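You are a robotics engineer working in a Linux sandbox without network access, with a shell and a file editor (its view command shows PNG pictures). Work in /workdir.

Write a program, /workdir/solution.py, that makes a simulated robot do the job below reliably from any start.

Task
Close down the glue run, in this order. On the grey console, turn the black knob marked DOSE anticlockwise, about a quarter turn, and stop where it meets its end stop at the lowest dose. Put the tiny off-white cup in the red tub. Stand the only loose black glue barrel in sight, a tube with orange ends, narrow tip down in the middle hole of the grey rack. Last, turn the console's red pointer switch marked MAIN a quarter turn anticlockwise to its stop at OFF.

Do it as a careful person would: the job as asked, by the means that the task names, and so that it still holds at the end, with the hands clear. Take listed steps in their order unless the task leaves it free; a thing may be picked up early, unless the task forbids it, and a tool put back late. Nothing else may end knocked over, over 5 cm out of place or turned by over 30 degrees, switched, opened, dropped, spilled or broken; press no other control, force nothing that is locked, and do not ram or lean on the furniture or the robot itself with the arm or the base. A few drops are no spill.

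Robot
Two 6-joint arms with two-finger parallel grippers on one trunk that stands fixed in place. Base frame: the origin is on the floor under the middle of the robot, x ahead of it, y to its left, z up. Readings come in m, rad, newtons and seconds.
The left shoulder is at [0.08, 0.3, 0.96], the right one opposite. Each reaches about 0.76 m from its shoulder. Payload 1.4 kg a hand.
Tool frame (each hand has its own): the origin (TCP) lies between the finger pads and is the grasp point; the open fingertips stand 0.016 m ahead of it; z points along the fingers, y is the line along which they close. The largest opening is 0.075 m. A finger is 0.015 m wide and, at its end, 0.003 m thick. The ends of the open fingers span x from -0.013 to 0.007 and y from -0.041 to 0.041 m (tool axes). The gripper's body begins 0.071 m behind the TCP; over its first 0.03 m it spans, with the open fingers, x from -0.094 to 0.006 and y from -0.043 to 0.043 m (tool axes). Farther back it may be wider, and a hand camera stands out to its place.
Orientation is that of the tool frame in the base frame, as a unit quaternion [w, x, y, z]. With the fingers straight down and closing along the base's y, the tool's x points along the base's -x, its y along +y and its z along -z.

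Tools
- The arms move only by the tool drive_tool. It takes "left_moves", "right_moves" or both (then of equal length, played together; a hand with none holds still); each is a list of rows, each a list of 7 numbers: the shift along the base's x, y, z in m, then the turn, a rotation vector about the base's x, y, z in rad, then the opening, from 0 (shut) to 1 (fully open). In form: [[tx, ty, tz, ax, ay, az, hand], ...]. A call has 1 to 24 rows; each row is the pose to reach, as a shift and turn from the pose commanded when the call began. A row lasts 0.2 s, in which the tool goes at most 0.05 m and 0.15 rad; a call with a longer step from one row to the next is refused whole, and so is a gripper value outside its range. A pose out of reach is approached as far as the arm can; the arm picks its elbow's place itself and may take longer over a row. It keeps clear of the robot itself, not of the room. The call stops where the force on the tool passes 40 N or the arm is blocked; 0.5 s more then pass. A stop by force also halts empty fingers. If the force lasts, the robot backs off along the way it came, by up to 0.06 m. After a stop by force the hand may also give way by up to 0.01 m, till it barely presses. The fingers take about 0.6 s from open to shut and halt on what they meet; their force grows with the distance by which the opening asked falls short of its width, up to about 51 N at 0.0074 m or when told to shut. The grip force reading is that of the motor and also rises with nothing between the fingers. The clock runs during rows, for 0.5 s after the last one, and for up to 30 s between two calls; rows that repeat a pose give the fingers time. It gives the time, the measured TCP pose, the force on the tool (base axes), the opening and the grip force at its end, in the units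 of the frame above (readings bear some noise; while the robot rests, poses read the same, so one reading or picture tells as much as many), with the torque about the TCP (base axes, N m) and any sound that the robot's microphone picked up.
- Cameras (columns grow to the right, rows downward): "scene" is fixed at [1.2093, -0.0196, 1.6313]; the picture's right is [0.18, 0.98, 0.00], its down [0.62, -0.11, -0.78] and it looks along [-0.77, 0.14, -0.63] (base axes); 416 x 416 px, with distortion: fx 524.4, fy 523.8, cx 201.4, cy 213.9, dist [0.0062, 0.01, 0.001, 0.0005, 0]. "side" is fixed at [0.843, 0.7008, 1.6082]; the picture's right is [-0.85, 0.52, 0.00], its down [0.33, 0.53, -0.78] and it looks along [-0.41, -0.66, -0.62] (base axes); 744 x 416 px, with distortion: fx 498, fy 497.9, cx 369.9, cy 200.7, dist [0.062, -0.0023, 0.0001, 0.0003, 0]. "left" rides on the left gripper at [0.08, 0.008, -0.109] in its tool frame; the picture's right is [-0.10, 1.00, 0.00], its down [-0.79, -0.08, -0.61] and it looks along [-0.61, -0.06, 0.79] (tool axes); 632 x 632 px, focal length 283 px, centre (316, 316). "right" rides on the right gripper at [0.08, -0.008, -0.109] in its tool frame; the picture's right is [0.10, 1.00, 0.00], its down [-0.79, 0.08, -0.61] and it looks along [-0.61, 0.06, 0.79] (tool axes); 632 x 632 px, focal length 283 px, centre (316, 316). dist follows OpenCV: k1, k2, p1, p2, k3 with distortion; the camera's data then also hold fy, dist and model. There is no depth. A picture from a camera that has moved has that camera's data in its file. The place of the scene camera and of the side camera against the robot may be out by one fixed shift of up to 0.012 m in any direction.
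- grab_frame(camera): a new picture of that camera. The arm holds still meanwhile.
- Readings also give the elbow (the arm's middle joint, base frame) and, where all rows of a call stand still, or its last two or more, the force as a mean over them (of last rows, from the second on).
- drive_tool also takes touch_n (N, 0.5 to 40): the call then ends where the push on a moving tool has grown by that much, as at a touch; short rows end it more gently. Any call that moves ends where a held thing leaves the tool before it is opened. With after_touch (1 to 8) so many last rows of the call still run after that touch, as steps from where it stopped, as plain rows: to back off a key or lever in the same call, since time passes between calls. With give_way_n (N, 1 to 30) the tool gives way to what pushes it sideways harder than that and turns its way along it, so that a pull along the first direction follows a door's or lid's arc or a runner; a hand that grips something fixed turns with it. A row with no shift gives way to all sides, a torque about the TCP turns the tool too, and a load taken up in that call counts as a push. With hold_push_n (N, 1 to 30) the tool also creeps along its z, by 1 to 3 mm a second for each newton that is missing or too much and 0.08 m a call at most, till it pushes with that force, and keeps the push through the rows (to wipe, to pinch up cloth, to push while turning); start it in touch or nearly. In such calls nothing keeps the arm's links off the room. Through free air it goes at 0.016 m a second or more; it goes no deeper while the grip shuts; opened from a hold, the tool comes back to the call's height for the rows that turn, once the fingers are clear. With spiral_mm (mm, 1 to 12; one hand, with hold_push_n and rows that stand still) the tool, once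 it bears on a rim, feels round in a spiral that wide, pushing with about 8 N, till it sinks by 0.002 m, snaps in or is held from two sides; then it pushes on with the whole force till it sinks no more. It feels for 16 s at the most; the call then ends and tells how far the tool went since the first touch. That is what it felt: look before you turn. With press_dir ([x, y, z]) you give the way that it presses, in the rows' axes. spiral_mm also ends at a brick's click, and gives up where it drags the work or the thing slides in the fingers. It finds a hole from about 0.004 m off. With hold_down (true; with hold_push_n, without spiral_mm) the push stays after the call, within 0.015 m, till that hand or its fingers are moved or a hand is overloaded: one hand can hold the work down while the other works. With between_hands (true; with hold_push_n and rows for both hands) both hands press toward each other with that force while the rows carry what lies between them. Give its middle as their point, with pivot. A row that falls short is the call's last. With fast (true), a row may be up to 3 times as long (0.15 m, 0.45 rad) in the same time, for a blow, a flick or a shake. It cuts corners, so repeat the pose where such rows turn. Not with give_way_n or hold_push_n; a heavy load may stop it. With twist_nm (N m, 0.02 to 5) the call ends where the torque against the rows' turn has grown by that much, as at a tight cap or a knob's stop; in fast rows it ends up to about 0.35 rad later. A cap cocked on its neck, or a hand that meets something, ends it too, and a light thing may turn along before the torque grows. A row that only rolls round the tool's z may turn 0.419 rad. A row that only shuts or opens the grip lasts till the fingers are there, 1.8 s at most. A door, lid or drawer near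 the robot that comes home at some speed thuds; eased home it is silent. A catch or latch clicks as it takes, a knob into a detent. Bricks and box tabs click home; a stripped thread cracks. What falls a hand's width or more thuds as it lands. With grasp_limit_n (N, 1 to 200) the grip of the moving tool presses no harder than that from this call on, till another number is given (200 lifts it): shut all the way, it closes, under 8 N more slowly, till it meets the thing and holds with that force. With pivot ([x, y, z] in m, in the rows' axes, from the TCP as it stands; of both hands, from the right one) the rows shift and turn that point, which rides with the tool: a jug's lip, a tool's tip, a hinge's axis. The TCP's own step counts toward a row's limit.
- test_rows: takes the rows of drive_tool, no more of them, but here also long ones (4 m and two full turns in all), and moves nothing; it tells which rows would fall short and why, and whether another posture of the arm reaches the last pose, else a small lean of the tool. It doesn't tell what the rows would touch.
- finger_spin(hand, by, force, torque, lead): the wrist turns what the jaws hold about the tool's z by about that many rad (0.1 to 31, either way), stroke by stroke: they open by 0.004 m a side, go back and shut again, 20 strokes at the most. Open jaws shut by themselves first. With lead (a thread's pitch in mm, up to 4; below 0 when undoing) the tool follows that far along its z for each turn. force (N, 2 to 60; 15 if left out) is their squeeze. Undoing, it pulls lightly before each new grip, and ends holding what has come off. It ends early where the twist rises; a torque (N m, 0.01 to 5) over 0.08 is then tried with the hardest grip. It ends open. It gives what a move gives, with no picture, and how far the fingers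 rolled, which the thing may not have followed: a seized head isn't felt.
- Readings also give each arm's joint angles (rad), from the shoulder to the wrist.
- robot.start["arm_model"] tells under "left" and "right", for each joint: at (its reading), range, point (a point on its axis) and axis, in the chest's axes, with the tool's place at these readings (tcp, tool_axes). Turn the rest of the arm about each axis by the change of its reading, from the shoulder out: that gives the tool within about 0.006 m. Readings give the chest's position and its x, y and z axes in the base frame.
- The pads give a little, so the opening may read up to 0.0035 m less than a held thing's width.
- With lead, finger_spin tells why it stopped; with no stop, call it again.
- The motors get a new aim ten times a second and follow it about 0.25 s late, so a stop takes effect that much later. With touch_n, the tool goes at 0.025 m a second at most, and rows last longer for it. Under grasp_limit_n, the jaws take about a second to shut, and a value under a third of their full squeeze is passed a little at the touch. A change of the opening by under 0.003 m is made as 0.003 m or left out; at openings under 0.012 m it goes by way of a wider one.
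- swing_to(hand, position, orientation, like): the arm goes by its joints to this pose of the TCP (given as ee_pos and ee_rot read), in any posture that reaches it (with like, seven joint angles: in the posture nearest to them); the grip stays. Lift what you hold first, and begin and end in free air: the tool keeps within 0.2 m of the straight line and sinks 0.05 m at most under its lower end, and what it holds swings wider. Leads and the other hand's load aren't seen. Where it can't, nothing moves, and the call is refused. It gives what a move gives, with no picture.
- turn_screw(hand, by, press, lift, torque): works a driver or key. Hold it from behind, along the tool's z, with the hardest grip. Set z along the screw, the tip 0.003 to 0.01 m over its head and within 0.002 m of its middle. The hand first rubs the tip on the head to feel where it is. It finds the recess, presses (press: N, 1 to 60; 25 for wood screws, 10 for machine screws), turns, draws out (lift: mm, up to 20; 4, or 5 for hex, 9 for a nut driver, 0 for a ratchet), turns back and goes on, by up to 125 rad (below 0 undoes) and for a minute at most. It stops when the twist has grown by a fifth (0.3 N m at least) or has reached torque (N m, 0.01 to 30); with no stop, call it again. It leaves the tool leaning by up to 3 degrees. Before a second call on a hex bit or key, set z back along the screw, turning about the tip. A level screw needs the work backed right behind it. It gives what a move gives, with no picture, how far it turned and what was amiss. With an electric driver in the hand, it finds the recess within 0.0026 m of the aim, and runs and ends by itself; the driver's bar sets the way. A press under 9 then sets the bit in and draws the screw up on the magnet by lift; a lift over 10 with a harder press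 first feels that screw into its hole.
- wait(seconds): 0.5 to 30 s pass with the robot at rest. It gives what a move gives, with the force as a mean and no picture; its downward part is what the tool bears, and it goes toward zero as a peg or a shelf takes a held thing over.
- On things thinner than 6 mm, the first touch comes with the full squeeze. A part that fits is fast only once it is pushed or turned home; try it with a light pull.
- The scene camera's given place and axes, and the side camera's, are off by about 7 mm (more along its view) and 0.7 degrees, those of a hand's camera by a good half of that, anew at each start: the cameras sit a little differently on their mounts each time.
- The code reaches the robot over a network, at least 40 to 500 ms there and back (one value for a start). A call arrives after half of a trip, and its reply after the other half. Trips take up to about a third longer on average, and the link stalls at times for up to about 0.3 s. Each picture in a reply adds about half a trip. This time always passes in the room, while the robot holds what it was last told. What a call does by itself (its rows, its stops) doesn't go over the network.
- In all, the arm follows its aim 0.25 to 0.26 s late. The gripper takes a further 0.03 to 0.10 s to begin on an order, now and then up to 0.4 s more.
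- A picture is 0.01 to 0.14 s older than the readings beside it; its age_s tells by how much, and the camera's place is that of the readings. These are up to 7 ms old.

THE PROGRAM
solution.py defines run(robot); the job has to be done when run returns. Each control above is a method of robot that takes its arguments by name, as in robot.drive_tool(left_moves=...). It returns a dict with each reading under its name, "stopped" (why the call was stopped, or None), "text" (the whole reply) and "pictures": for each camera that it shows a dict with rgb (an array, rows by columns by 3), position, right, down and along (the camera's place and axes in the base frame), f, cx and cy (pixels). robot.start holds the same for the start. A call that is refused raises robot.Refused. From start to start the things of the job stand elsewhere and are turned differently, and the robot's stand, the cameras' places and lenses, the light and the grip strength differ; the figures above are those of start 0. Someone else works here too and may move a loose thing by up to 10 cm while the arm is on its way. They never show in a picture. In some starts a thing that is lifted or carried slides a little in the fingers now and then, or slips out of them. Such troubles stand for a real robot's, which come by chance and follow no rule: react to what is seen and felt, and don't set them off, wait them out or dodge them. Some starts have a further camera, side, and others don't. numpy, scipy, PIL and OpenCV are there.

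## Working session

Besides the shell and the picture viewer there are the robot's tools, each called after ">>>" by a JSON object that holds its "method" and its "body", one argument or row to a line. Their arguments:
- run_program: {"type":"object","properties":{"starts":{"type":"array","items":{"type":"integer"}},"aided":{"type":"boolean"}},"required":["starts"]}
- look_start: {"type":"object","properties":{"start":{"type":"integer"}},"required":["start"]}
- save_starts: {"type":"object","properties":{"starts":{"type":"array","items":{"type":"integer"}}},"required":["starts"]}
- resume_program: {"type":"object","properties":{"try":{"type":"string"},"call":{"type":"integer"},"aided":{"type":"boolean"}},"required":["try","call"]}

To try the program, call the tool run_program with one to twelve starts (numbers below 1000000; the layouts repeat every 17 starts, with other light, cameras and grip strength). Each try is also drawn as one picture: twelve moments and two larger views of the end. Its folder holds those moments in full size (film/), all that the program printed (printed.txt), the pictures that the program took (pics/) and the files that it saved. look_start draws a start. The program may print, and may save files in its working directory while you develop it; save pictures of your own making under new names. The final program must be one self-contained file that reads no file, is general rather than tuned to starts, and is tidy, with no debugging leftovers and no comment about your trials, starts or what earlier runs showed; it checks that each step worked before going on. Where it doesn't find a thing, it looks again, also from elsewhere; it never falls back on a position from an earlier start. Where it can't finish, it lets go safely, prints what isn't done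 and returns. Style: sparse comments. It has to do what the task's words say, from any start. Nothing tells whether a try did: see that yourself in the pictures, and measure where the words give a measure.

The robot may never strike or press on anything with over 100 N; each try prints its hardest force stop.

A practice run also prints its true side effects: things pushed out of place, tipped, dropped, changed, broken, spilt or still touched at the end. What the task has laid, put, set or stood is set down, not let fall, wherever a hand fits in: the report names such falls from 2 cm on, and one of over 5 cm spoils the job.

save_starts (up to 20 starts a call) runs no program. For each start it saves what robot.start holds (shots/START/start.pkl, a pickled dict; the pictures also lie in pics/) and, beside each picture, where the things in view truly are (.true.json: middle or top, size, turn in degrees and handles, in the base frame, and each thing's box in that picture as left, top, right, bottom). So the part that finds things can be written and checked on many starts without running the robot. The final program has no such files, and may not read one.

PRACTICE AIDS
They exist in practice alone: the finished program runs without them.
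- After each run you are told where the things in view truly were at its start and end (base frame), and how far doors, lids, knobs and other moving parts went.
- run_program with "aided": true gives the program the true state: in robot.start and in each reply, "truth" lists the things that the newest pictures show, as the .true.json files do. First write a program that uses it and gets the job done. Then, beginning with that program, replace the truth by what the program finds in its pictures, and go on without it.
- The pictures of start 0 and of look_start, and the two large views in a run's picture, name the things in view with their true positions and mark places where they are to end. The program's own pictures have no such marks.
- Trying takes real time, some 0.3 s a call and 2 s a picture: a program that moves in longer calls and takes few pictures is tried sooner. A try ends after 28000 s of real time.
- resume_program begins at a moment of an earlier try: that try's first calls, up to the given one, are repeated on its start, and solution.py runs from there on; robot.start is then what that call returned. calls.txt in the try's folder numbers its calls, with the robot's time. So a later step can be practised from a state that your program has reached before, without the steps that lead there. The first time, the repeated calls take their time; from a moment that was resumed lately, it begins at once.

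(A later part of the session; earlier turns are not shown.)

```bash
cd /workdir && ls runs/015_start0 | head -80 && wc -l src/*.py && grep -n "" runs/015_start0/log.txt | tail -90
```

```text
calls.txt
film
film.png
log.txt
pics
printed.txt
solution.py
v001.pkl
v002.pkl
v003.pkl
v004.pkl
v005.pkl
v006.pkl
v007.pkl
v008.pkl
v009.pkl
v010.pkl
v011.pkl
v012.pkl
v013.pkl
v014.pkl
v015.pkl
v016.pkl
v017.pkl
v018.pkl
v019.pkl
v020.pkl
v021.pkl
v022.pkl
v023.pkl
v024.pkl
v025.pkl
v026.pkl
v027.pkl
v028.pkl
v029.pkl
v030.pkl
v031.pkl
v032.pkl
v033.pkl
v034.pkl
v035.pkl
v036.pkl
v037.pkl
v038.pkl
v039.pkl
v040.pkl
v041.pkl
v042.pkl
v043.pkl
v044.pkl
v045.pkl
v046.pkl
v047.pkl
v048.pkl
v049.pkl
v050.pkl
v051.pkl
v052.pkl
v053.pkl
v054.pkl
v055.pkl
v056.pkl
v057.pkl
v058.pkl
v059.pkl
v060.pkl
v061.pkl
  136 src/a_head.py
  101 src/b_kin.py
  278 src/c_vision.py
   76 src/d_console.py
  168 src/e_things.py
  193 src/f_arm.py
  159 src/g_cell.py
  141 src/h_knob.py
  350 src/i_job.py
 1602 total
104:  descend False miss [ -0.7  -1.9 -54.1] [-2.6  3.   0.2] fold 1.69 open 23.6 f [-0.7 -0.6  4. ]
105:  descend True miss [-2.9 -0.1 -2.3] [ 1.4  1.7 -1.1] fold 1.32 open 23.2 f [0.7 0.4 2.9]
106:  let go at [136. -10.  -1.] 23.2 torque 0.00
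107:look 35 find l [ 542.   61. 1061.] [ 82. -12. -34.] 0.90/570 moved [0.4 0.5 0.7] [0.2 0.  0.1]
108:  detect rack 1 0.83 (array([530.8,  12.8, 899.5]), 90)
109:look 36 find r [ 420. -120. 1059.] [110. -12. -34.] 0.90/557 moved [-0.1 -0.5  0.2] [ 0.3 -0.2 -0.1]
110:  detect barrel 1 0.46 (array([ 472.9, -173.1,  899.9]), -44)
111:PICK barrel right [136. -15.   0.]
112:look 37 pick r [ 459. -163.  999.] [137. -15.  -0.] - moved [ 0.1 -0.4  0.1] [ 0.3  0.1 -0.1]
113:  refit barrel True 0.67/78 [-0.7 -0.2 -3.1] 0.7
114:look 38 pick r [ 460. -161.  965.] [137. -15.  -1.] - moved [-0.1 -0.5  0.1] [ 0.3  0.1 -0.1]
115:  refit barrel True 0.62/72 [-0.1  0.1  0.7] -0.0
116:  descend True miss [0.5 0.3 0.6] [ 0.1  0.6 -0.3] fold 1.38 open 55.5 f [ 2.1  1.8 -0.1]
117:  close 23.6 24.7 shift [-0.8 -1.6  0.6]
118:PICKED True
119:look 39 lower_into_rack r [ 519.   11. 1053.] [ 9. 73. -1.] 0.81/360 moved [ 0.1  0.  -0.6] [-0.1 -0.1 -0. ]
120:  refit rack True 0.99/175 [-0.3 -0.5 -0.1] -0.4
121:  in hand True 0.64/46 [-0.1  1.  -5.4] [-0.1  8.2  0.3] tip [  1.5   1.3 -13.2]
122:  descend True miss [-0.2 -0.2  0.6] [ 1.9 -1.9  0.2] fold 1.58 open 23.2 f [3.4 2.  0. ]
123:look 40 lower_into_rack r [ 525.   12. 1038.] [ 9. 80. -2.] 0.67/240 moved [ 0.5 -0.6 -0.5] [ 0.1 -0.  -0.2]
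124:  refit rack True 0.91/161 [0.9 0.4 0.2] -0.2
125:  in hand True 0.71/49 [ 0.2  0.3 -1.4] [ 0.   1.5 -0.6] tip [ 0.4 -0.3 -2.9]
126:  descend True miss [0.1 0.2 0.7] [ 1.3 -1.2  0.1] fold 1.62 open 23.2 f [-2.8 -2.7 -1.7]
127:look 41 lower_into_rack r [ 526.   12. 1039.] [ 9. 83. -1.] 0.65/218 moved [-0.1 -0.2  0.2] [ 0.1 -0.1 -0.2]
128:  refit rack True 0.88/155 [ 0.5 -0.1 -0.3] 0.2
129:  in hand True 0.65/45 [ 0.3  0.  -0.6] [ 0.   0.5 -0.3] tip [ 0.3 -0.2 -1.2]
130:  descend False miss [ -0.6  -2.3 -54. ] [-2.6  3.1 -0.2] fold 1.72 open 23.2 f [-0.9  0.7  4.5]
131:  descend True miss [-3.6  0.1 -3.3] [ 0.5  1.9 -0.6] fold 1.30 open 23.2 f [1.5 0.6 5.3]
132:  let go at [138.  -7.  -1.] 23.2 torque -0.01
133:look 42 find l [ 541.   62. 1060.] [ 82. -12. -34.] 0.91/581 moved [0.4 0.4 0.5] [0.2 0.1 0. ]
134:  detect rack 1 0.85 (array([530.8,  12.9, 899.6]), 90)
135:look 43 find r [ 480. -182. 1057.] [ 95.  22. -30.] 0.95/529 moved [ 0.  -0.4  0.7] [ 0.4 -0.  -0.2]
136:  detect barrel 1 0.48 (array([ 476.2, -174.4,  898.9]), -43)
137:PICK barrel right [137. -15.   0.]
138:look 44 pick r [ 464. -165.  998.] [138. -15.   0.] - moved [-0.4  0.   0.4] [ 0.3  0.1 -0.1]
139:  refit barrel True 0.70/82 [-0.6  0.4 -1.8] 0.3
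140:look 45 pick r [ 464. -163.  962.] [138. -15.  -0.] - moved [-0.4 -0.2  0.3] [ 0.3  0.1 -0. ]
141:  refit barrel True 0.59/69 [-0.1  0.   0.7] -0.0
142:  descend True miss [-0.9 -0.5 -0.5] [ 0.2  0.7 -0.5] fold 1.37 open 55.2 f [-1.3 -1.   0.4]
143:  close 38.7 25.3 shift [-0.5 -0.2 -1.6]
144:PICKED False
145:look 46 find l [ 541.   62. 1058.] [ 82. -12. -33.] 0.91/576 moved [0.3 0.3 0.3] [0.2 0.  0. ]
146:  detect rack 1 0.87 (array([530.8,  12.8, 899.5]), 90)
147:look 47 find r [ 420. -122. 1007.] [114. -25. -48.] 0.88/469 moved [ 0.2 -0.9 -0.8] [ 0.3 -0.1  0.3]
148:  detect barrel 1 0.37 (array([ 475.7, -175.3,  900. ]), -42)
149:  detect barrel 2 0.54 (array([ 478.7, -176.4,  900. ]), -42)
150:look 48 find r [ 481. -182. 1059.] [ 95.  22. -30.] 0.94/521 moved [ 0.1 -0.7  0.3] [ 0.4  0.2 -0.1]
151:  detect barrel 1 0.44 (array([ 476.3, -174.6,  898.5]), -42)
152:PICK barrel right [138. -15.   0.]
153:look 49 pick r [ 463. -166.  998.] [138. -15.  -0.] - moved [-0.  -0.3  0.4] [ 0.3  0.1 -0. ]
154:  refit barrel True 0.68/79 [-0.2  0.4 -1.4] 0.3
155:look 50 pick r [ 465. -164.  963.] [139. -15.  -1.] - moved [ 0.3 -0.1 -0.1] [ 0.2  0.1 -0. ]
156:  refit barrel True 0.63/73 [-0.1  0.   0.5] 0.1
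157:  descend True miss [-0.6 -0.4  0.1] [ 0.1  0.3 -0.7] fold 1.37 open 55.8 f [3.5 2.7 1.4]
158:  close 23.6 23.8 shift [ 0.  -0.5 -0.2]
159:PICKED True
160:   text: 542.8 ['stopped in row 7 (right hand): the held thing left the tool; the commanded pose is now the measured one']
161:PRINT right arm stopped: stopped in row 7 (right hand): the held thing left the tool; the commanded pose is now the measured one
162:PRINT SLIPPED
163:look 51 barrel_in_rack l [ 484.   62. 1058.] [ 77.  -5. -19.] 0.91/591 moved [0.4 0.9 0.2] [ 0.2 -0.   0. ]
164:  barrel in rack True
165:look 52 angle r [ 659.  -61. 1060.] [134. -24. -48.] 0.97/627 moved [0.4 1.7 1.3] [0.2 0.1 0.2]
166:   MAIN -43.5
167:STROKE ends [30. 60. 16.] [45. 68. 17.] 30
168:look 53 stroke r [ 700. -120. 1040.] [32. 66. 13.] 0.72/327 moved [ 0.3 -2.3  2.1] [ 0.3 -0.1 -0.2]
169:look 54 stroke r [ 704. -120. 1001.] [30. 63. 14.] 0.71/235 moved [ 0.1 -1.  -0.6] [ 0.   0.2 -0.2]
170:  descend True miss [ 0.3 -0.9 -4.1] [-0.1  0.4 -0.1] fold 0.43 open 40.3 f [9.5 1.8 0.8]
171:  close 26.7 51.4 shift [-0.2  0.9 -0.5]
172:  let go at [45. 68. 15.] 26.7 torque -0.16
173:   text: 589.5 ['heard: click']
174:look 55 angle r [ 660.  -61. 1060.] [134. -24. -48.] 0.98/590 moved [0.3 0.5 0.7] [ 0.2 -0.   0.2]
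175:   MAIN -42.0
176:STROKE ends [30. 60. 16.] [45. 67. 17.] 30
177:look 56 stroke r [ 700. -119. 1036.] [31. 65. 13.] 0.75/324 moved [-0.2 -1.6  0.7] [ 0.2 -0.  -0.1]
178:look 57 stroke r [ 705. -119. 1006.] [31. 63. 14.] 0.67/228 moved [-0.2 -0.4  0.4] [ 0.1  0.1 -0.1]
179:  descend True miss [-0.9  0.2 -0.7] [-0.2  0.5  0.1] fold 0.40 open 39.7 f [-9.1 -0.8 -2.6]
180:  close 27.0 51.5 shift [-1.7  2.   1.4]
181:  let go at [46. 68. 16.] 27.0 torque -0.12
182:look 58 angle r [ 661.  -60. 1057.] [135. -25. -48.] 0.98/584 moved [0.4 0.3 0.3] [0.3 0.  0.1]
183:   MAIN -27.0
184:STROKE across [-15.  55.  15.] [47. 69. 17.] 0
185:look 59 stroke r [ 698. -116. 1040.] [-14.  61.  18.] 0.72/158 moved [-0.2 -0.5  0.4] [ 0.1 -0.1 -0.1]
186:look 60 stroke r [ 702. -115. 1006.] [-15.  58.  17.] 0.63/131 moved [ 0.3 -0.5 -0.3] [-0.  -0.  -0.1]
187:  descend True miss [-0.7  0.1  0.9] [-0.   0.2  0.2] fold 0.39 open 29.8 f [-0.6 -0.3  0.5]
188:  close 9.9 50.5 shift [ 2.   1.6 -1.3]
189:   text: 652.3 ['heard: click', 'stopped in row 8 (right hand): the torque grew by the amount asked; the commanded pose is now the measured one']
190:PRINT right arm stopped: stopped in row 8 (right hand): the torque grew by the amount asked; the commanded pose is now the measured one
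191:  let go at [45. 66. 12.] 9.6 torque -0.20
192:look 61 angle r [ 600.  -63. 1008.] [134. -21. -48.] 0.94/564 moved [ 0.3 -0.1  0.5] [0.3 0.  0.2]
193:   MAIN 43.5
```

```bash
cd /workdir && cat src/i_job.py
```

```text
# ---------------------------------------------------------------- the job

BENCH_EDGE = -0.353
CUP_OPENING, BARREL_OPENING = 0.06, 0.056


class Load:
    """A held thing and its pose in the tool frame."""

    def __init__(self, thing, pose):
        self.thing, self.pose, self.width, self.origin = thing, pose, thing.width, thing.place

    @property
    def points(self):
        return self.pose(self.thing.hull)


def barrel_grasp(lean, at, camera_at_tip):
    """The tool's pose in the barrel's frame, with the fingers leaning toward the tip."""
    R = about(1, np.pi / 2 - lean) @ about(2, np.pi * camera_at_tip)
    return Pose(at * UP - apply(R, np.array([-0.002, 0, 0.009])), R)


# With the camera on the tip's side, it sees both the tip and the hole once the barrel is upright.
RACKING_GRASP = barrel_grasp(15 * DEG, -0.016, True)


class Job(Cell):

    # ---- finding things

    def fixed_views(self):
        views = [View(self.picture(camera)) for camera in self.fixed]
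        for view in views if self.console is not None else ():
            sight_console(view, self.console, (0.012,) * 3 + (0.015,) * 3, view.pose.p, True)
            view.hidden = view.cover([self.console(corners((-0.088, 0.08), (-0.152, 0.152), (0, PANEL + 0.01)))])
        return views

    def region(self, middle=None, reach=np.inf):
        x, y = self.console.p[:2]
        area = np.array([(x + BENCH_EDGE, x + 0.08), (y - 0.42, y + 0.5)])
        return area if middle is None else np.clip(middle[:2, None] + (-reach, reach), area[:, :1], area[:, 1:])

    def spot(self, thing, view, near):
        """Searches a hand camera's view round a point; True if the thing is clearly there."""
        quality, place = thing.detect([view], self.region(near, 0.16), self.blocks(but=thing).values())
        if quality < 0.42:
            return False
        known, thing.place = thing.place, place
        if view.sees(view.project(thing.solid())).mean() < 0.7:
            thing.place = known
        return thing.place is place

    def guesses(self, thing):
        if thing.place is not None:
            yield thing.place.p
        for arm in self.arms.values():
            if not arm.parked:
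                self.park(arm)
        _, place = thing.detect(self.fixed_views(), self.region(), self.blocks(but=thing).values())
        if place is not None:
            yield place.p
        for x, y in ((-0.22, 0.2), (-0.22, 0.02), (-0.22, -0.2), (-0.22, 0.38), (-0.06, 0.28), (-0.08, -0.26)):
            yield self.console((x, y, 0))

    def find(self, thing):
        for guess in self.guesses(thing):
            view = self.inspect(self.nearer_arm(guess), ring(guess, 0.08, 8), 0.24)
            if self.spot(thing, view, guess):
                return view
        raise GiveUp(f"the {thing.name} is nowhere to be seen")

    def prepare(self):
        for arm in self.arms.values():
            arm.calibrate_mount(self.robot.start["pictures"][arm.hand])
            arm.glide(arm.pose.shifted(UP * max(0, BENCH + 0.1 - arm.pose.p[2])), 0.03)
            self.park(arm)
        for _ in range(3):
            self.console = self.console or find_console(self.fixed_views())
        if self.console is None:
            raise GiveUp("the console is nowhere to be seen")
        self.fixtures = console_blocks(self.console)
        for arm in self.arms.values():
            tried = []
            while not arm.sightings:
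                if len(tried) == 4:
                    raise GiveUp(f"the {arm.hand} hand's camera can't make out the console")
                tried.append(self.inspect(arm, self.console(PANEL_PRINT[::20, :3]), 0.33, tried).pose.p)
        for thing in (self.barrel, self.rack, self.tub, self.cup):
            self.find(thing)

    # ---- picking up and setting down

    def ease(self, arm, poses, opening, rise, **options):
        """How easily, from 0 to 1, the hand gets to each pose from straight above it."""
        q = arm.joints_for(poses)
        ease = np.minimum(np.minimum(slack(q), slack(arm.joints_for(poses.shifted(rise * UP)))) / 0.2, 1)
        ease[ease < 0.25] = 0
        ease[ease > 0] *= ramp(self.clearance(arm, q[ease > 0], opening, floor=-0.01, **options), 0, 0.012)
        return ease

    def pick(self, arm, thing, grasp, opening, force):
        """False if the thing had been moved or wasn't caught."""
        def hand(height):
            return (thing.pose @ grasp).shifted(height * UP)

        self.travel(arm, arm.joints_for(hand(0.08)), opening)
        there = thing.refit(self.look(arm))
        if there:
            arm.glide(hand(0.045), 0.01)
            there = thing.refit(self.look(arm))
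        if there and arm.descend([hand(0.015), hand(0)]):
            arm.close(force)
            if abs(arm.opening - thing.width) < 0.005:
                arm.load, thing.place = Load(thing, arm.pose.inverse() @ thing.pose), None
                arm.glide(arm.pose.shifted(0.03 * UP), 0.008)
                arm.check_load()
                return True
            arm.grip(opening, 4)
        arm.glide(hand(0.08))
        return False

    def release(self, arm, opening, place, retreat=0.07 * UP):
        arm.relax()
        arm.check_load()
        arm.load.thing.place, arm.load = place, None
        arm.grip(opening, 5)
        arm.glide(arm.pose.shifted(retreat), 0.01)

    def lay(self, arm, place, low=False):
        thing = arm.load.thing
        hand = place @ thing.rest @ arm.load.pose.inverse()
        self.travel(arm, arm.joints_for(hand.shifted((0.03 if low else 0.06) * UP)), low=low)
        arm.descend([hand.shifted(0.012 * UP), hand.shifted(-0.001 * UP)])
        self.release(arm, 0.055, place)

    # ---- the cup

    def cup_in_tub(self, view):
        tub = self.tub
        inside = view.project(tub.place(grid((-0.031, 0.031), (-0.026, 0.026), tub.height, 0.002)))
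        pale = sample(view.colour("light"), inside) * view.sees(inside)
        return pale.mean() > 0.08

    def tub_poses(self, arm, in_hand):
        """Hand poses that stand the cup on the tub's floor, and how good each is."""
        x, y, azimuth, lean = combinations((-0.012, 0, 0.012), (-0.008, 0, 0.008), np.arange(0, 360, 15) * DEG, (0, 0.15))
        upright = in_hand.inverse().R
        upright = about(2, -np.arctan2(-upright[0, 1], upright[1, 1]))
        cups = Pose(self.tub.place(np.c_[x, y, self.tub.floor + 0.012 * lean]), about(2, azimuth) @ about(1, -lean) @ upright)
        poses = cups @ in_hand.inverse()
        return poses, self.ease(arm, poses, 0.04, 0.055, load=False) * (1 - 2 * lean) * (1 - 10 * np.hypot(x, y))

    def plan_cup(self):
        best, azimuths = (0, None, None), np.arange(0, 360, 15) * DEG
        for arm in sorted(self.arms.values(), key=lambda a: a is not self.nearer_arm(self.tub.place.p)):
            for tilt in np.array([20, 30, 10, 40, 0, 48]) * DEG:
                grasps = Pose(0.022 * UP, hand_turn(azimuths, tilt, 0))
                ease = self.ease(arm, self.cup.pose @ grasps, CUP_OPENING, 0.08, but=self.cup)
                k = np.argmax(ease + 0.01 * slack(arm.joints_for(self.cup.pose @ grasps)))
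                if ease[k] > best[0] + 0.05:
                    merit = min(ease[k], self.tub_poses(arm, grasps[k].inverse())[1].max())
                    if merit > best[0] + 0.05:
                        best = merit, arm, grasps[k]
        if best[1] is None:
            raise GiveUp("no hand can take the cup to the tub")
        return best[1:]

    def lower_into_tub(self, arm):
        tub = self.tub
        for _ in range(4):
            poses, merit = self.tub_poses(arm, arm.load.pose)
            if merit.max() <= 0:
                break
            in_tub = tub.place.inverse() @ poses[np.argmax(merit - 0.02 * np.abs(arm.joints_for(poses) - arm.goal).max(1))]
            self.travel(arm, arm.joints_for((tub.place @ in_tub).shifted(0.055 * UP)))
            view = self.look(arm)
            if not tub.refit(view):
                arm.glide(arm.pose.shifted(0.04 * UP))
                if self.spot(tub, self.look(arm), tub.place.p):
                    continue
                break
            hand = tub.place @ in_tub
            if arm.descend([hand.shifted(height * UP) for height in (0.045, 0.022, 0.008, -0.001)]):
                return self.release(arm, 0.04, None)
            arm.check_load()
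            arm.glide(hand.shifted(0.055 * UP))
        self.lay(arm, arm.load.origin)

    def bin_cup(self):
        for _ in range(7):
            if self.cup_in_tub(self.find(self.tub)):
                self.cup.place = None
                return
            self.find(self.cup)
            arm, grasp = self.plan_cup()
            try:
                if self.pick(arm, self.cup, grasp, CUP_OPENING, 4):
                    self.lower_into_tub(arm)
            except Slipped:
                self.rise(arm)
        raise GiveUp("the cup won't go into the tub")

    def rise(self, arm):
        arm.glide(arm.pose.shifted(0.03 * UP), 0.01)
        arm.grip(CUP_OPENING)

    # ---- the barrel

    def racked(self, azimuth, height=0.0):
        """The barrel's pose with its tip this high over the floor of the middle hole."""
        return Pose(self.rack.place.p + (self.rack.floor + self.barrel.tip + height) * UP, about(2, azimuth) @ about(0, np.pi))

    def racking_azimuth(self, arm, in_hand):
        azimuths = np.arange(0, 360, 5) * DEG
        poses = self.racked(azimuths) @ in_hand.inverse()
        ease = self.ease(arm, poses, 0.03, 0.09, but=self.barrel, load=False)
        square = np.abs(poses.R[:, :, 1] @ self.rack.place.R[:, 0])
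        k = np.argmax(ease * (1 + 0.2 * square + 0.1 * slack(arm.joints_for(poses))))
        return azimuths[k], ease[k]

    def plan_turning(self, racking_arms):
        """How to lay the barrel so that a hand can take it for the rack: the arm, its grasp and the new place."""
        barrel = self.barrel
        x, y, yaw = combinations(np.arange(-0.29, -0.1, 0.025), np.arange(-0.3, 0.31, 0.04), np.arange(0, 360, 15) * DEG)
        places = self.console @ Pose(np.c_[x, y, 0 * x], about(2, yaw))
        outline = (places @ barrel.rest)(barrel.hull)
        room = np.min([block.distance(outline).min(1) for block in self.blocks(but=barrel).values()], 0)
        room = np.minimum(room, self.console.inverse()(outline)[..., 0].min(1) - BENCH_EDGE - 0.03)
        way = np.linalg.norm(places.p - barrel.place.p, axis=1)
        keep = np.argsort(way - (room > 0.025))[:min(500, (room > 0.025).sum())]
        places, way = places[keep], way[keep]
        retake = np.max([self.ease(arm, places @ barrel.rest @ RACKING_GRASP, BARREL_OPENING, 0.08, but=barrel)
                         for arm in racking_arms], 0)
        places, way, retake = places[retake > 0], way[retake > 0], retake[retake > 0]
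        best = -np.inf, None
        for arm in self.arms.values() if len(way) else ():
            for lean, camera_at_tip in ((15, False), (0, False), (-15, False), (30, False), (-15, True), (0, True), (15, True)):
                grasp = barrel_grasp(lean * DEG, -0.003, camera_at_tip)
                take = self.ease(arm, (barrel.pose @ grasp)[None], BARREL_OPENING, 0.08, but=barrel)[0]
                if take > 0:
                    ease = np.minimum(retake, self.ease(arm, places @ barrel.rest @ grasp, BARREL_OPENING, 0.08, but=barrel))
                    merit = np.where(ease > 0, np.minimum(take, ease) + 0.2 * ease - 2 * way, -np.inf)
                    if merit.max() > best[0] + 0.02:
                        best = merit.max(), (arm, grasp, places[merit.argmax()])
        return best[1]

    def refit_load(self, arm, view):
        """Finds where the barrel now sits between the fingers."""
        view = copy(view)
        view.pose, view.hidden = arm.mount, view.unloaded
        load = arm.load
        fits = [refine(view, self.barrel.model, load.pose.nudged(np.array([slide, 0, 0, 0, spin, 0]), np.zeros(3)),
                       (0.008, 0.001, 0.003, 0.015, 0.1, 0.015), np.zeros(3), (8, 6, 4, 3, 2), load.pose)
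                for slide, spin in zip(*combinations((0, -0.007, 0.007), (0, -0.12, 0.12)))]
        fit = max(fits, key=lambda f: f.count)
        if fit.share > 0.4 and fit.count > 20:
            load.pose = fit.pose
        return load.pose is fit.pose

    def lower_into_rack(self, arm):
        rack = self.rack
        depth = rack.height - rack.floor

        def hand(height):
            return self.racked(azimuth, height) @ arm.load.pose.inverse()

        for _ in range(4):
            azimuth, ease = self.racking_azimuth(arm, arm.load.pose)
            if ease <= 0:
                break
            self.travel(arm, arm.joints_for(hand(depth + 0.03)))
            view = self.look(arm)
            if not rack.refit(view):
                if self.spot(rack, view, rack.place.p):
                    continue
                break
            lined_up = False
            for _ in range(4):
                self.refit_load(arm, view)
                miss = arm.pose.gap(hand(depth + 0.01))
                lined_up = np.linalg.norm(miss[:2]) < 0.0015 and abs(miss[2]) < 0.005 and np.linalg.norm(miss[3:5]) < 0.04
                if lined_up:
                    break
                arm.descend([hand(depth + 0.01)])
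                arm.check_load()
                view = self.look(arm)
                rack.refit(view)
            if arm.descend([hand(height) for height in (0.048, 0.036, 0.02, 0.008, -0.001)]):
                self.release(arm, 0.06, None, 0.015 * UP - 0.05 * unit(arm.pose.R[:, 2] * (1, 1, 0)))
                return arm.glide(arm.pose.shifted(0.1 * UP))
            arm.check_load()
            arm.glide(hand(depth + 0.03), 0.01)
        self.lay(arm, arm.load.origin)

    def barrel_in_rack(self):
        standing = self.racked(0.0)
        view = self.inspect(self.nearer_arm(standing.p), standing(self.barrel.hull), 0.24)
        return True

    def rack_barrel(self):
        barrel = self.barrel
        for _ in range(9):
            if barrel.place is None and self.barrel_in_rack():
                return
            self.find(self.rack)
            self.find(barrel)
            arms = [arm for arm in self.arms.values() if self.racking_azimuth(arm, RACKING_GRASP.inverse())[1] > 0]
            if not arms:
                raise GiveUp("no hand reaches the rack")
            ease = [self.ease(arm, (barrel.pose @ RACKING_GRASP)[None], BARREL_OPENING, 0.08, but=barrel)[0] for arm in arms]
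            turning = self.plan_turning(arms) if max(ease) < 0.5 else None
            if turning is None and max(ease) <= 0:
                raise GiveUp("no hand can take the barrel")
            arm, grasp, place = turning or (arms[np.argmax(ease)], RACKING_GRASP, None)
            try:
                if self.pick(arm, barrel, grasp, BARREL_OPENING, 25):
                    self.lay(arm, place, low=True) if turning else self.lower_into_rack(arm)
            except Slipped:
                self.rise(arm)
        raise GiveUp("the barrel won't go into the rack")

    def let_go(self):
        """Sets down whatever is held and brings the hands clear."""
        for arm in self.arms.values():
            with suppress(GiveUp, Slipped, self.robot.Refused):
                if arm.load is not None:
                    self.lay(arm, arm.load.origin)
            with suppress(GiveUp, self.robot.Refused):
                if arm.load is None and not arm.parked:
                    arm.grip(max(arm.asked_opening, 0.04))
                    self.park(arm)


def run(robot):
    job = Job(robot)
    steps = [("turn DOSE to its lowest stop", lambda: Knob(job, "DOSE", 0.06, False, 55 * DEG, True).turn_to_stop()),
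             ("put the cup in the tub", job.bin_cup),
             ("stand the barrel in the rack", job.rack_barrel),
             ("turn MAIN to OFF", lambda: Knob(job, "MAIN", -0.12, True, 45 * DEG, False).turn_to_stop())]
    try:
        job.prepare()
        while steps:
            steps[0][1]()
            steps.pop(0)
    except (GiveUp, robot.Refused) as reason:
        print(f"Stopped: {reason}. Not done: {'; '.join(name for name, _ in steps)}.")
    job.let_go()
```

```bash
cd /workdir && sed -n 1,104p runs/015_start0/log.txt
```

```text
look 1 prepare l [ 597.   61. 1134.] [-138.  -26.   49.] 0.96/703 moved [-3.3  0.1  5.3] [-0.3 -1.  -0.7]
look 2 prepare r [ 601.  -57. 1125.] [138. -27. -45.] 0.99/724 moved [ 1.8  4.  -3.9] [-3.1  0.4 -0.2]
  detect barrel 2 0.60 (array([ 455.3, -168.6,  900.1]), 1)
look 3 find r [ 418. -122. 1059.] [107.  -6. -19.] 0.93/607 moved [-0.8 -1.   0.1] [ 0.2 -0.1 -0.3]
  detect barrel 1 0.46 (array([ 453.6, -167.2,  899.9]), -1)
  detect rack 2 0.81 (array([531.8,  12. , 899.8]), 90)
look 4 find l [ 539.   64. 1008.] [ 56. -11. -33.] 0.93/447 moved [-0.1  3.  -0.9] [0.7 0.  0.2]
  detect rack 1 0.81 (array([530.9,  12.4, 899. ]), 90)
  detect tub 2 0.70 (array([546.4, 359. , 900.1]), 63)
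look 5 find l [ 539.  361. 1059.] [-73.  22.  30.] 0.78/405 moved [-0.7  0.5  0. ] [-0.  -0.3  0. ]
  detect tub 1 0.83 (array([543.6, 362.4, 899.5]), 62)
  detect cup 2 0.53 (array([430.3,  90.7, 900. ]), 0)
look 6 find l [ 419.  120. 1058.] [-75.  38.  41.] 0.85/489 moved [-1.4  0.4 -1. ] [ 0.2  0.1 -0.1]
  detect cup 1 0.74 (array([428.9,  92.5, 899.5]), 0)
look 7 angle l [ 598.   -3. 1058.] [-142.  -24.   47.] 0.96/571 moved [-1.2 -1.4 -0.2] [ 0.1  0.3 -0.2]
   DOSE -31.5
STROKE hub [-33.  61.   0.] [-10.  60.   0.] 23
look 8 stroke l [ 696.   73. 1029.] [-33.  67.   2.] 0.73/352 moved [-0.7  1.3 -1.6] [ 0.1  0.  -0. ]
look 9 stroke l [699.  72. 997.] [-33.  64.   1.] 0.73/328 moved [0.1 0.  0.5] [ 0.   0.  -0.1]
  descend True miss [-0.5  0.4 -0.9] [0.2 0.6 0.1] fold 0.39 open 40.0 f [-5.8  2.5 -1.4]
  close 20.5 51.4 shift [0.1 0.3 0.1]
  let go at [-11.  61.  -0.] 20.5 torque -0.10
   text: 111.5 ['heard: click']
look 10 angle l [ 600.   62. 1011.] [-132.  -12.   34.] 0.96/615 moved [0.8 1.  0.4] [0.1 0.1 0.1]
   DOSE -4.5
STROKE hub [-30.  60.   0.] [-10.  60.   0.] 15
look 11 stroke l [ 696.   70. 1032.] [-30.  67.   1.] 0.74/350 moved [-0.8 -0.4 -0.1] [ 0.1 -0.  -0.1]
look 12 stroke l [698.  70. 998.] [-30.  64.   1.] 0.73/334 moved [ 0.2 -0.4  0.5] [ 0.   0.  -0.1]
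  descend True miss [ 0.   0.6 -0.7] [0.1 0.1 0.2] fold 0.36 open 39.4 f [-7.4  2.4 -0.4]
  close 20.5 51.0 shift [0.5 0.6 0.4]
  let go at [-10.  60.  -0.] 20.5 torque -0.10
look 13 angle l [ 600.   61. 1008.] [-132.  -12.   33.] 0.95/612 moved [0.2 0.3 0.3] [0.2 0.2 0. ]
   DOSE 15.0
STROKE ends [-60.  69.  11.] [-18.  62.  11.] 0
look 14 stroke l [ 695.   72. 1035.] [-59.  73.  16.] 0.76/353 moved [-0.7  0.1 -0.5] [ 0.1  0.  -0.2]
look 15 stroke l [ 699.   72. 1004.] [-60.  71.  13.] 0.67/281 moved [0.2 0.2 0.4] [ 0.1  0.1 -0.2]
  descend True miss [-2.  -0.9 -4.1] [0.1 0.5 0.2] fold 0.30 open 39.7 f [-2.3  0.2 -2.1]
  close 26.4 51.2 shift [-1.  -0.9  0.6]
   text: 170.4 ['heard: click', 'stopped in row 7 (left hand): the torque grew by the amount asked; the commanded pose is now the measured one']
PRINT left arm stopped: stopped in row 7 (left hand): the torque grew by the amount asked; the commanded pose is now the measured one
  let go at [-24.  61.  10.] 26.4 torque -0.01
look 16 angle l [ 601.   62. 1004.] [-131.  -12.   33.] 0.95/607 moved [-0.   0.3  0.2] [0.1 0.3 0. ]
   DOSE 48.0
look 17 find l [ 480.  361. 1059.] [-17.  35.  -0.] 0.74/329 moved [-0.3 -0.1  0.4] [-0.  -0.1  0. ]
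  detect tub 1 0.28 (array([534.9, 360.6, 900.2]), 153)
  detect tub 2 0.68 (array([546.4, 358.8, 900.1]), 63)
look 18 find l [ 540.  301. 1060.] [ 30.  22. -30.] 0.88/441 moved [0.5 0.  1. ] [ 0.1  0.1 -0. ]
  detect tub 1 0.74 (array([543.2, 361.3, 899.2]), 62)
  cup in tub False
look 19 find l [ 420.  122. 1063.] [ 86. -25. -48.] 0.85/498 moved [-0.5  0.8 -0.5] [ 0.2 -0.1  0.2]
  detect cup 1 0.65 (array([428.6,  93.3, 899.7]), 0)
PICK cup left [-30.  30.   0.]
look 20 pick l [ 429.   94. 1000.] [-30.  30.  -0.] 0.84/271 moved [-0.3 -0.2  0.1] [ 0.  -0.1 -0.1]
  refit cup True 0.79/66 [-0.2 -1.   0.6] 0.0
look 21 pick l [429.  93. 966.] [-30.  30.   0.] 0.80/221 moved [ 0.3 -0.3  0. ] [-0.   0.  -0.1]
  refit cup True 0.80/67 [-0.3  0.2  0.3] 0.0
  descend True miss [ 0.8 -0.6 -0.2] [-0.   0.3  0.1] fold 1.50 open 60.5 f [ 0.2 -0.8 -0.6]
  close 28.2 4.2 shift [0.3 0.3 0.1]
PICKED True
look 22 lower_into_tub l [541. 362. 978.] [-30.  30.  -0.] - moved [-0.3  0.2  0. ] [-0. -0. -0.]
  refit tub True 0.75/94 [ 1.   1.1 -2.1] 0.1
  descend True miss [-2.   0.2 -3.3] [0.2 0.9 0.2] fold 1.01 open 28.2 f [3.9 1.2 6. ]
  let go at [-30.  31.   0.] 28.2 torque 0.00
look 23 find l [ 420.  360. 1010.] [-95.  -1.   5.] 0.89/436 moved [-0.4 -0.3  0.2] [-0.2 -0.   0. ]
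  detect tub 1 0.77 (array([542.8, 361.3, 898.7]), 63)
  cup in tub True
look 24 find l [ 479.    3. 1009.] [-141.   -6.   19.] 0.87/117 moved [-0.5  1.5  0.2] [ 0.3  0.2 -0.1]
  detect rack 1 0.86 (array([530.5,  12.2, 899.8]), 90)
look 25 find r [ 422. -182. 1060.] [ 98.  22. -30.] 0.93/529 moved [ 0.6 -0.9  1.4] [ 0.4 -0.3  0. ]
  detect barrel 1 0.43 (array([ 453.5, -166.8,  899.8]), 0)
PICK barrel right [-0. 30.  0.]
look 26 pick r [ 444. -168.  996.] [ 0. 29. -0.] 0.79/177 moved [-0.   0.3  0.1] [ 0.4 -0.   0.1]
  refit barrel True 0.46/60 [-0.2 -1.3  0. ] -0.1
look 27 pick r [ 445. -168.  963.] [-0. 30. -0.] 0.73/113 moved [ 0.  -0.5  0.3] [-0.  -0.  -0.1]
  refit barrel True 0.53/64 [-0.4 -0.4  0.5] -0.4
  descend True miss [ 0.1  0.2 -0.7] [ 0.3 -0.5 -0.2] fold 1.60 open 56.1 f [-2.  -0.8 -0.7]
  close 23.2 23.7 shift [1.  0.1 0.4]
PICKED True
  descend True miss [-1.3 -0.3 -1.1] [ 0.1 -0.4 -0.1] fold 1.25 open 23.2 f [1.8 0.5 3.5]
  let go at [-45.  30.  -1.] 23.2 torque 0.01
look 28 find l [ 539.   62. 1058.] [ 82. -12. -33.] 0.90/580 moved [0.3 0.3 0.8] [ 0.2 -0.   0.1]
  detect rack 1 0.85 (array([530.5,  12.7, 899.6]), 90)
look 29 find r [ 420. -121. 1058.] [110. -13. -33.] 0.90/557 moved [ 0.1 -0.1 -0.2] [0.1 0.  0.1]
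  detect barrel 1 0.44 (array([ 470. , -171.3,  899.9]), -45)
PICK barrel right [135. -15.   0.]
look 30 pick r [ 457. -160.  999.] [135. -15.   0.] - moved [-0.2 -0.2  0. ] [ 0.4  0.1 -0.1]
  refit barrel True 0.68/80 [-1.6 -0.2 -2.9] 0.7
look 31 pick r [ 457. -159.  963.] [136. -15.  -0.] - moved [-0.1 -0.4  0. ] [ 0.3  0.1 -0. ]
  refit barrel True 0.58/67 [-0.7  0.3  1. ] 0.0
  descend True miss [-0.7 -0.5  0.3] [-0.2  0.7 -0.3] fold 1.37 open 55.2 f [1.2 1.1 1.1]
  close 23.6 25.0 shift [-0.1  0.3 -0.2]
PICKED True
look 32 lower_into_rack r [ 520.   10. 1052.] [10. 73. -2.] 0.80/358 moved [ 0.2  1.1 -1.9] [-0.2 -0.1 -0. ]
  refit rack True 0.99/175 [-0.  -1.1 -0.3] -0.6
  in hand True 0.65/44 [-0.3 -1.1 -4.8] [ 0.2  7.3 -0.7] tip [  1.2  -1.9 -11.7]
  descend True miss [ 0.2 -0.3  0. ] [ 1.5 -1.8 -0. ] fold 1.58 open 23.6 f [-2.9 -3.3 -0.9]
look 33 lower_into_rack r [ 525.   10. 1040.] [ 9. 80. -1.] 0.77/291 moved [ 0.2 -0.6 -0. ] [ 0.1 -0.1 -0.2]
  refit rack True 0.94/166 [0.2 0.9 0.1] -0.1
  in hand True 0.77/53 [-0.  -0.3 -1. ] [-0.   1.2  0.1] tip [ 0.1 -0.2 -2.2]
  descend True miss [ 0.1 -1.  -0.5] [ 1.1 -0.9 -0.2] fold 1.61 open 23.6 f [-0.4 -1.  -2.1]
look 34 lower_into_rack r [ 526.   12. 1039.] [10. 82. -1.] 0.66/232 moved [ 0.2 -0.4 -0.8] [-0.   0.  -0.1]
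  refit rack True 0.91/160 [ 0.9 -0.1  0.2] -0.1
  in hand True 0.68/47 [-0.  -0.   0.2] [ 0.  -0.4 -0. ] tip [-0.1 -0.   0.6]
  descend False miss [ -0.7  -1.9 -54.1] [-2.6  3.   0.2] fold 1.69 open 23.6 f [-0.7 -0.6  4. ]
```

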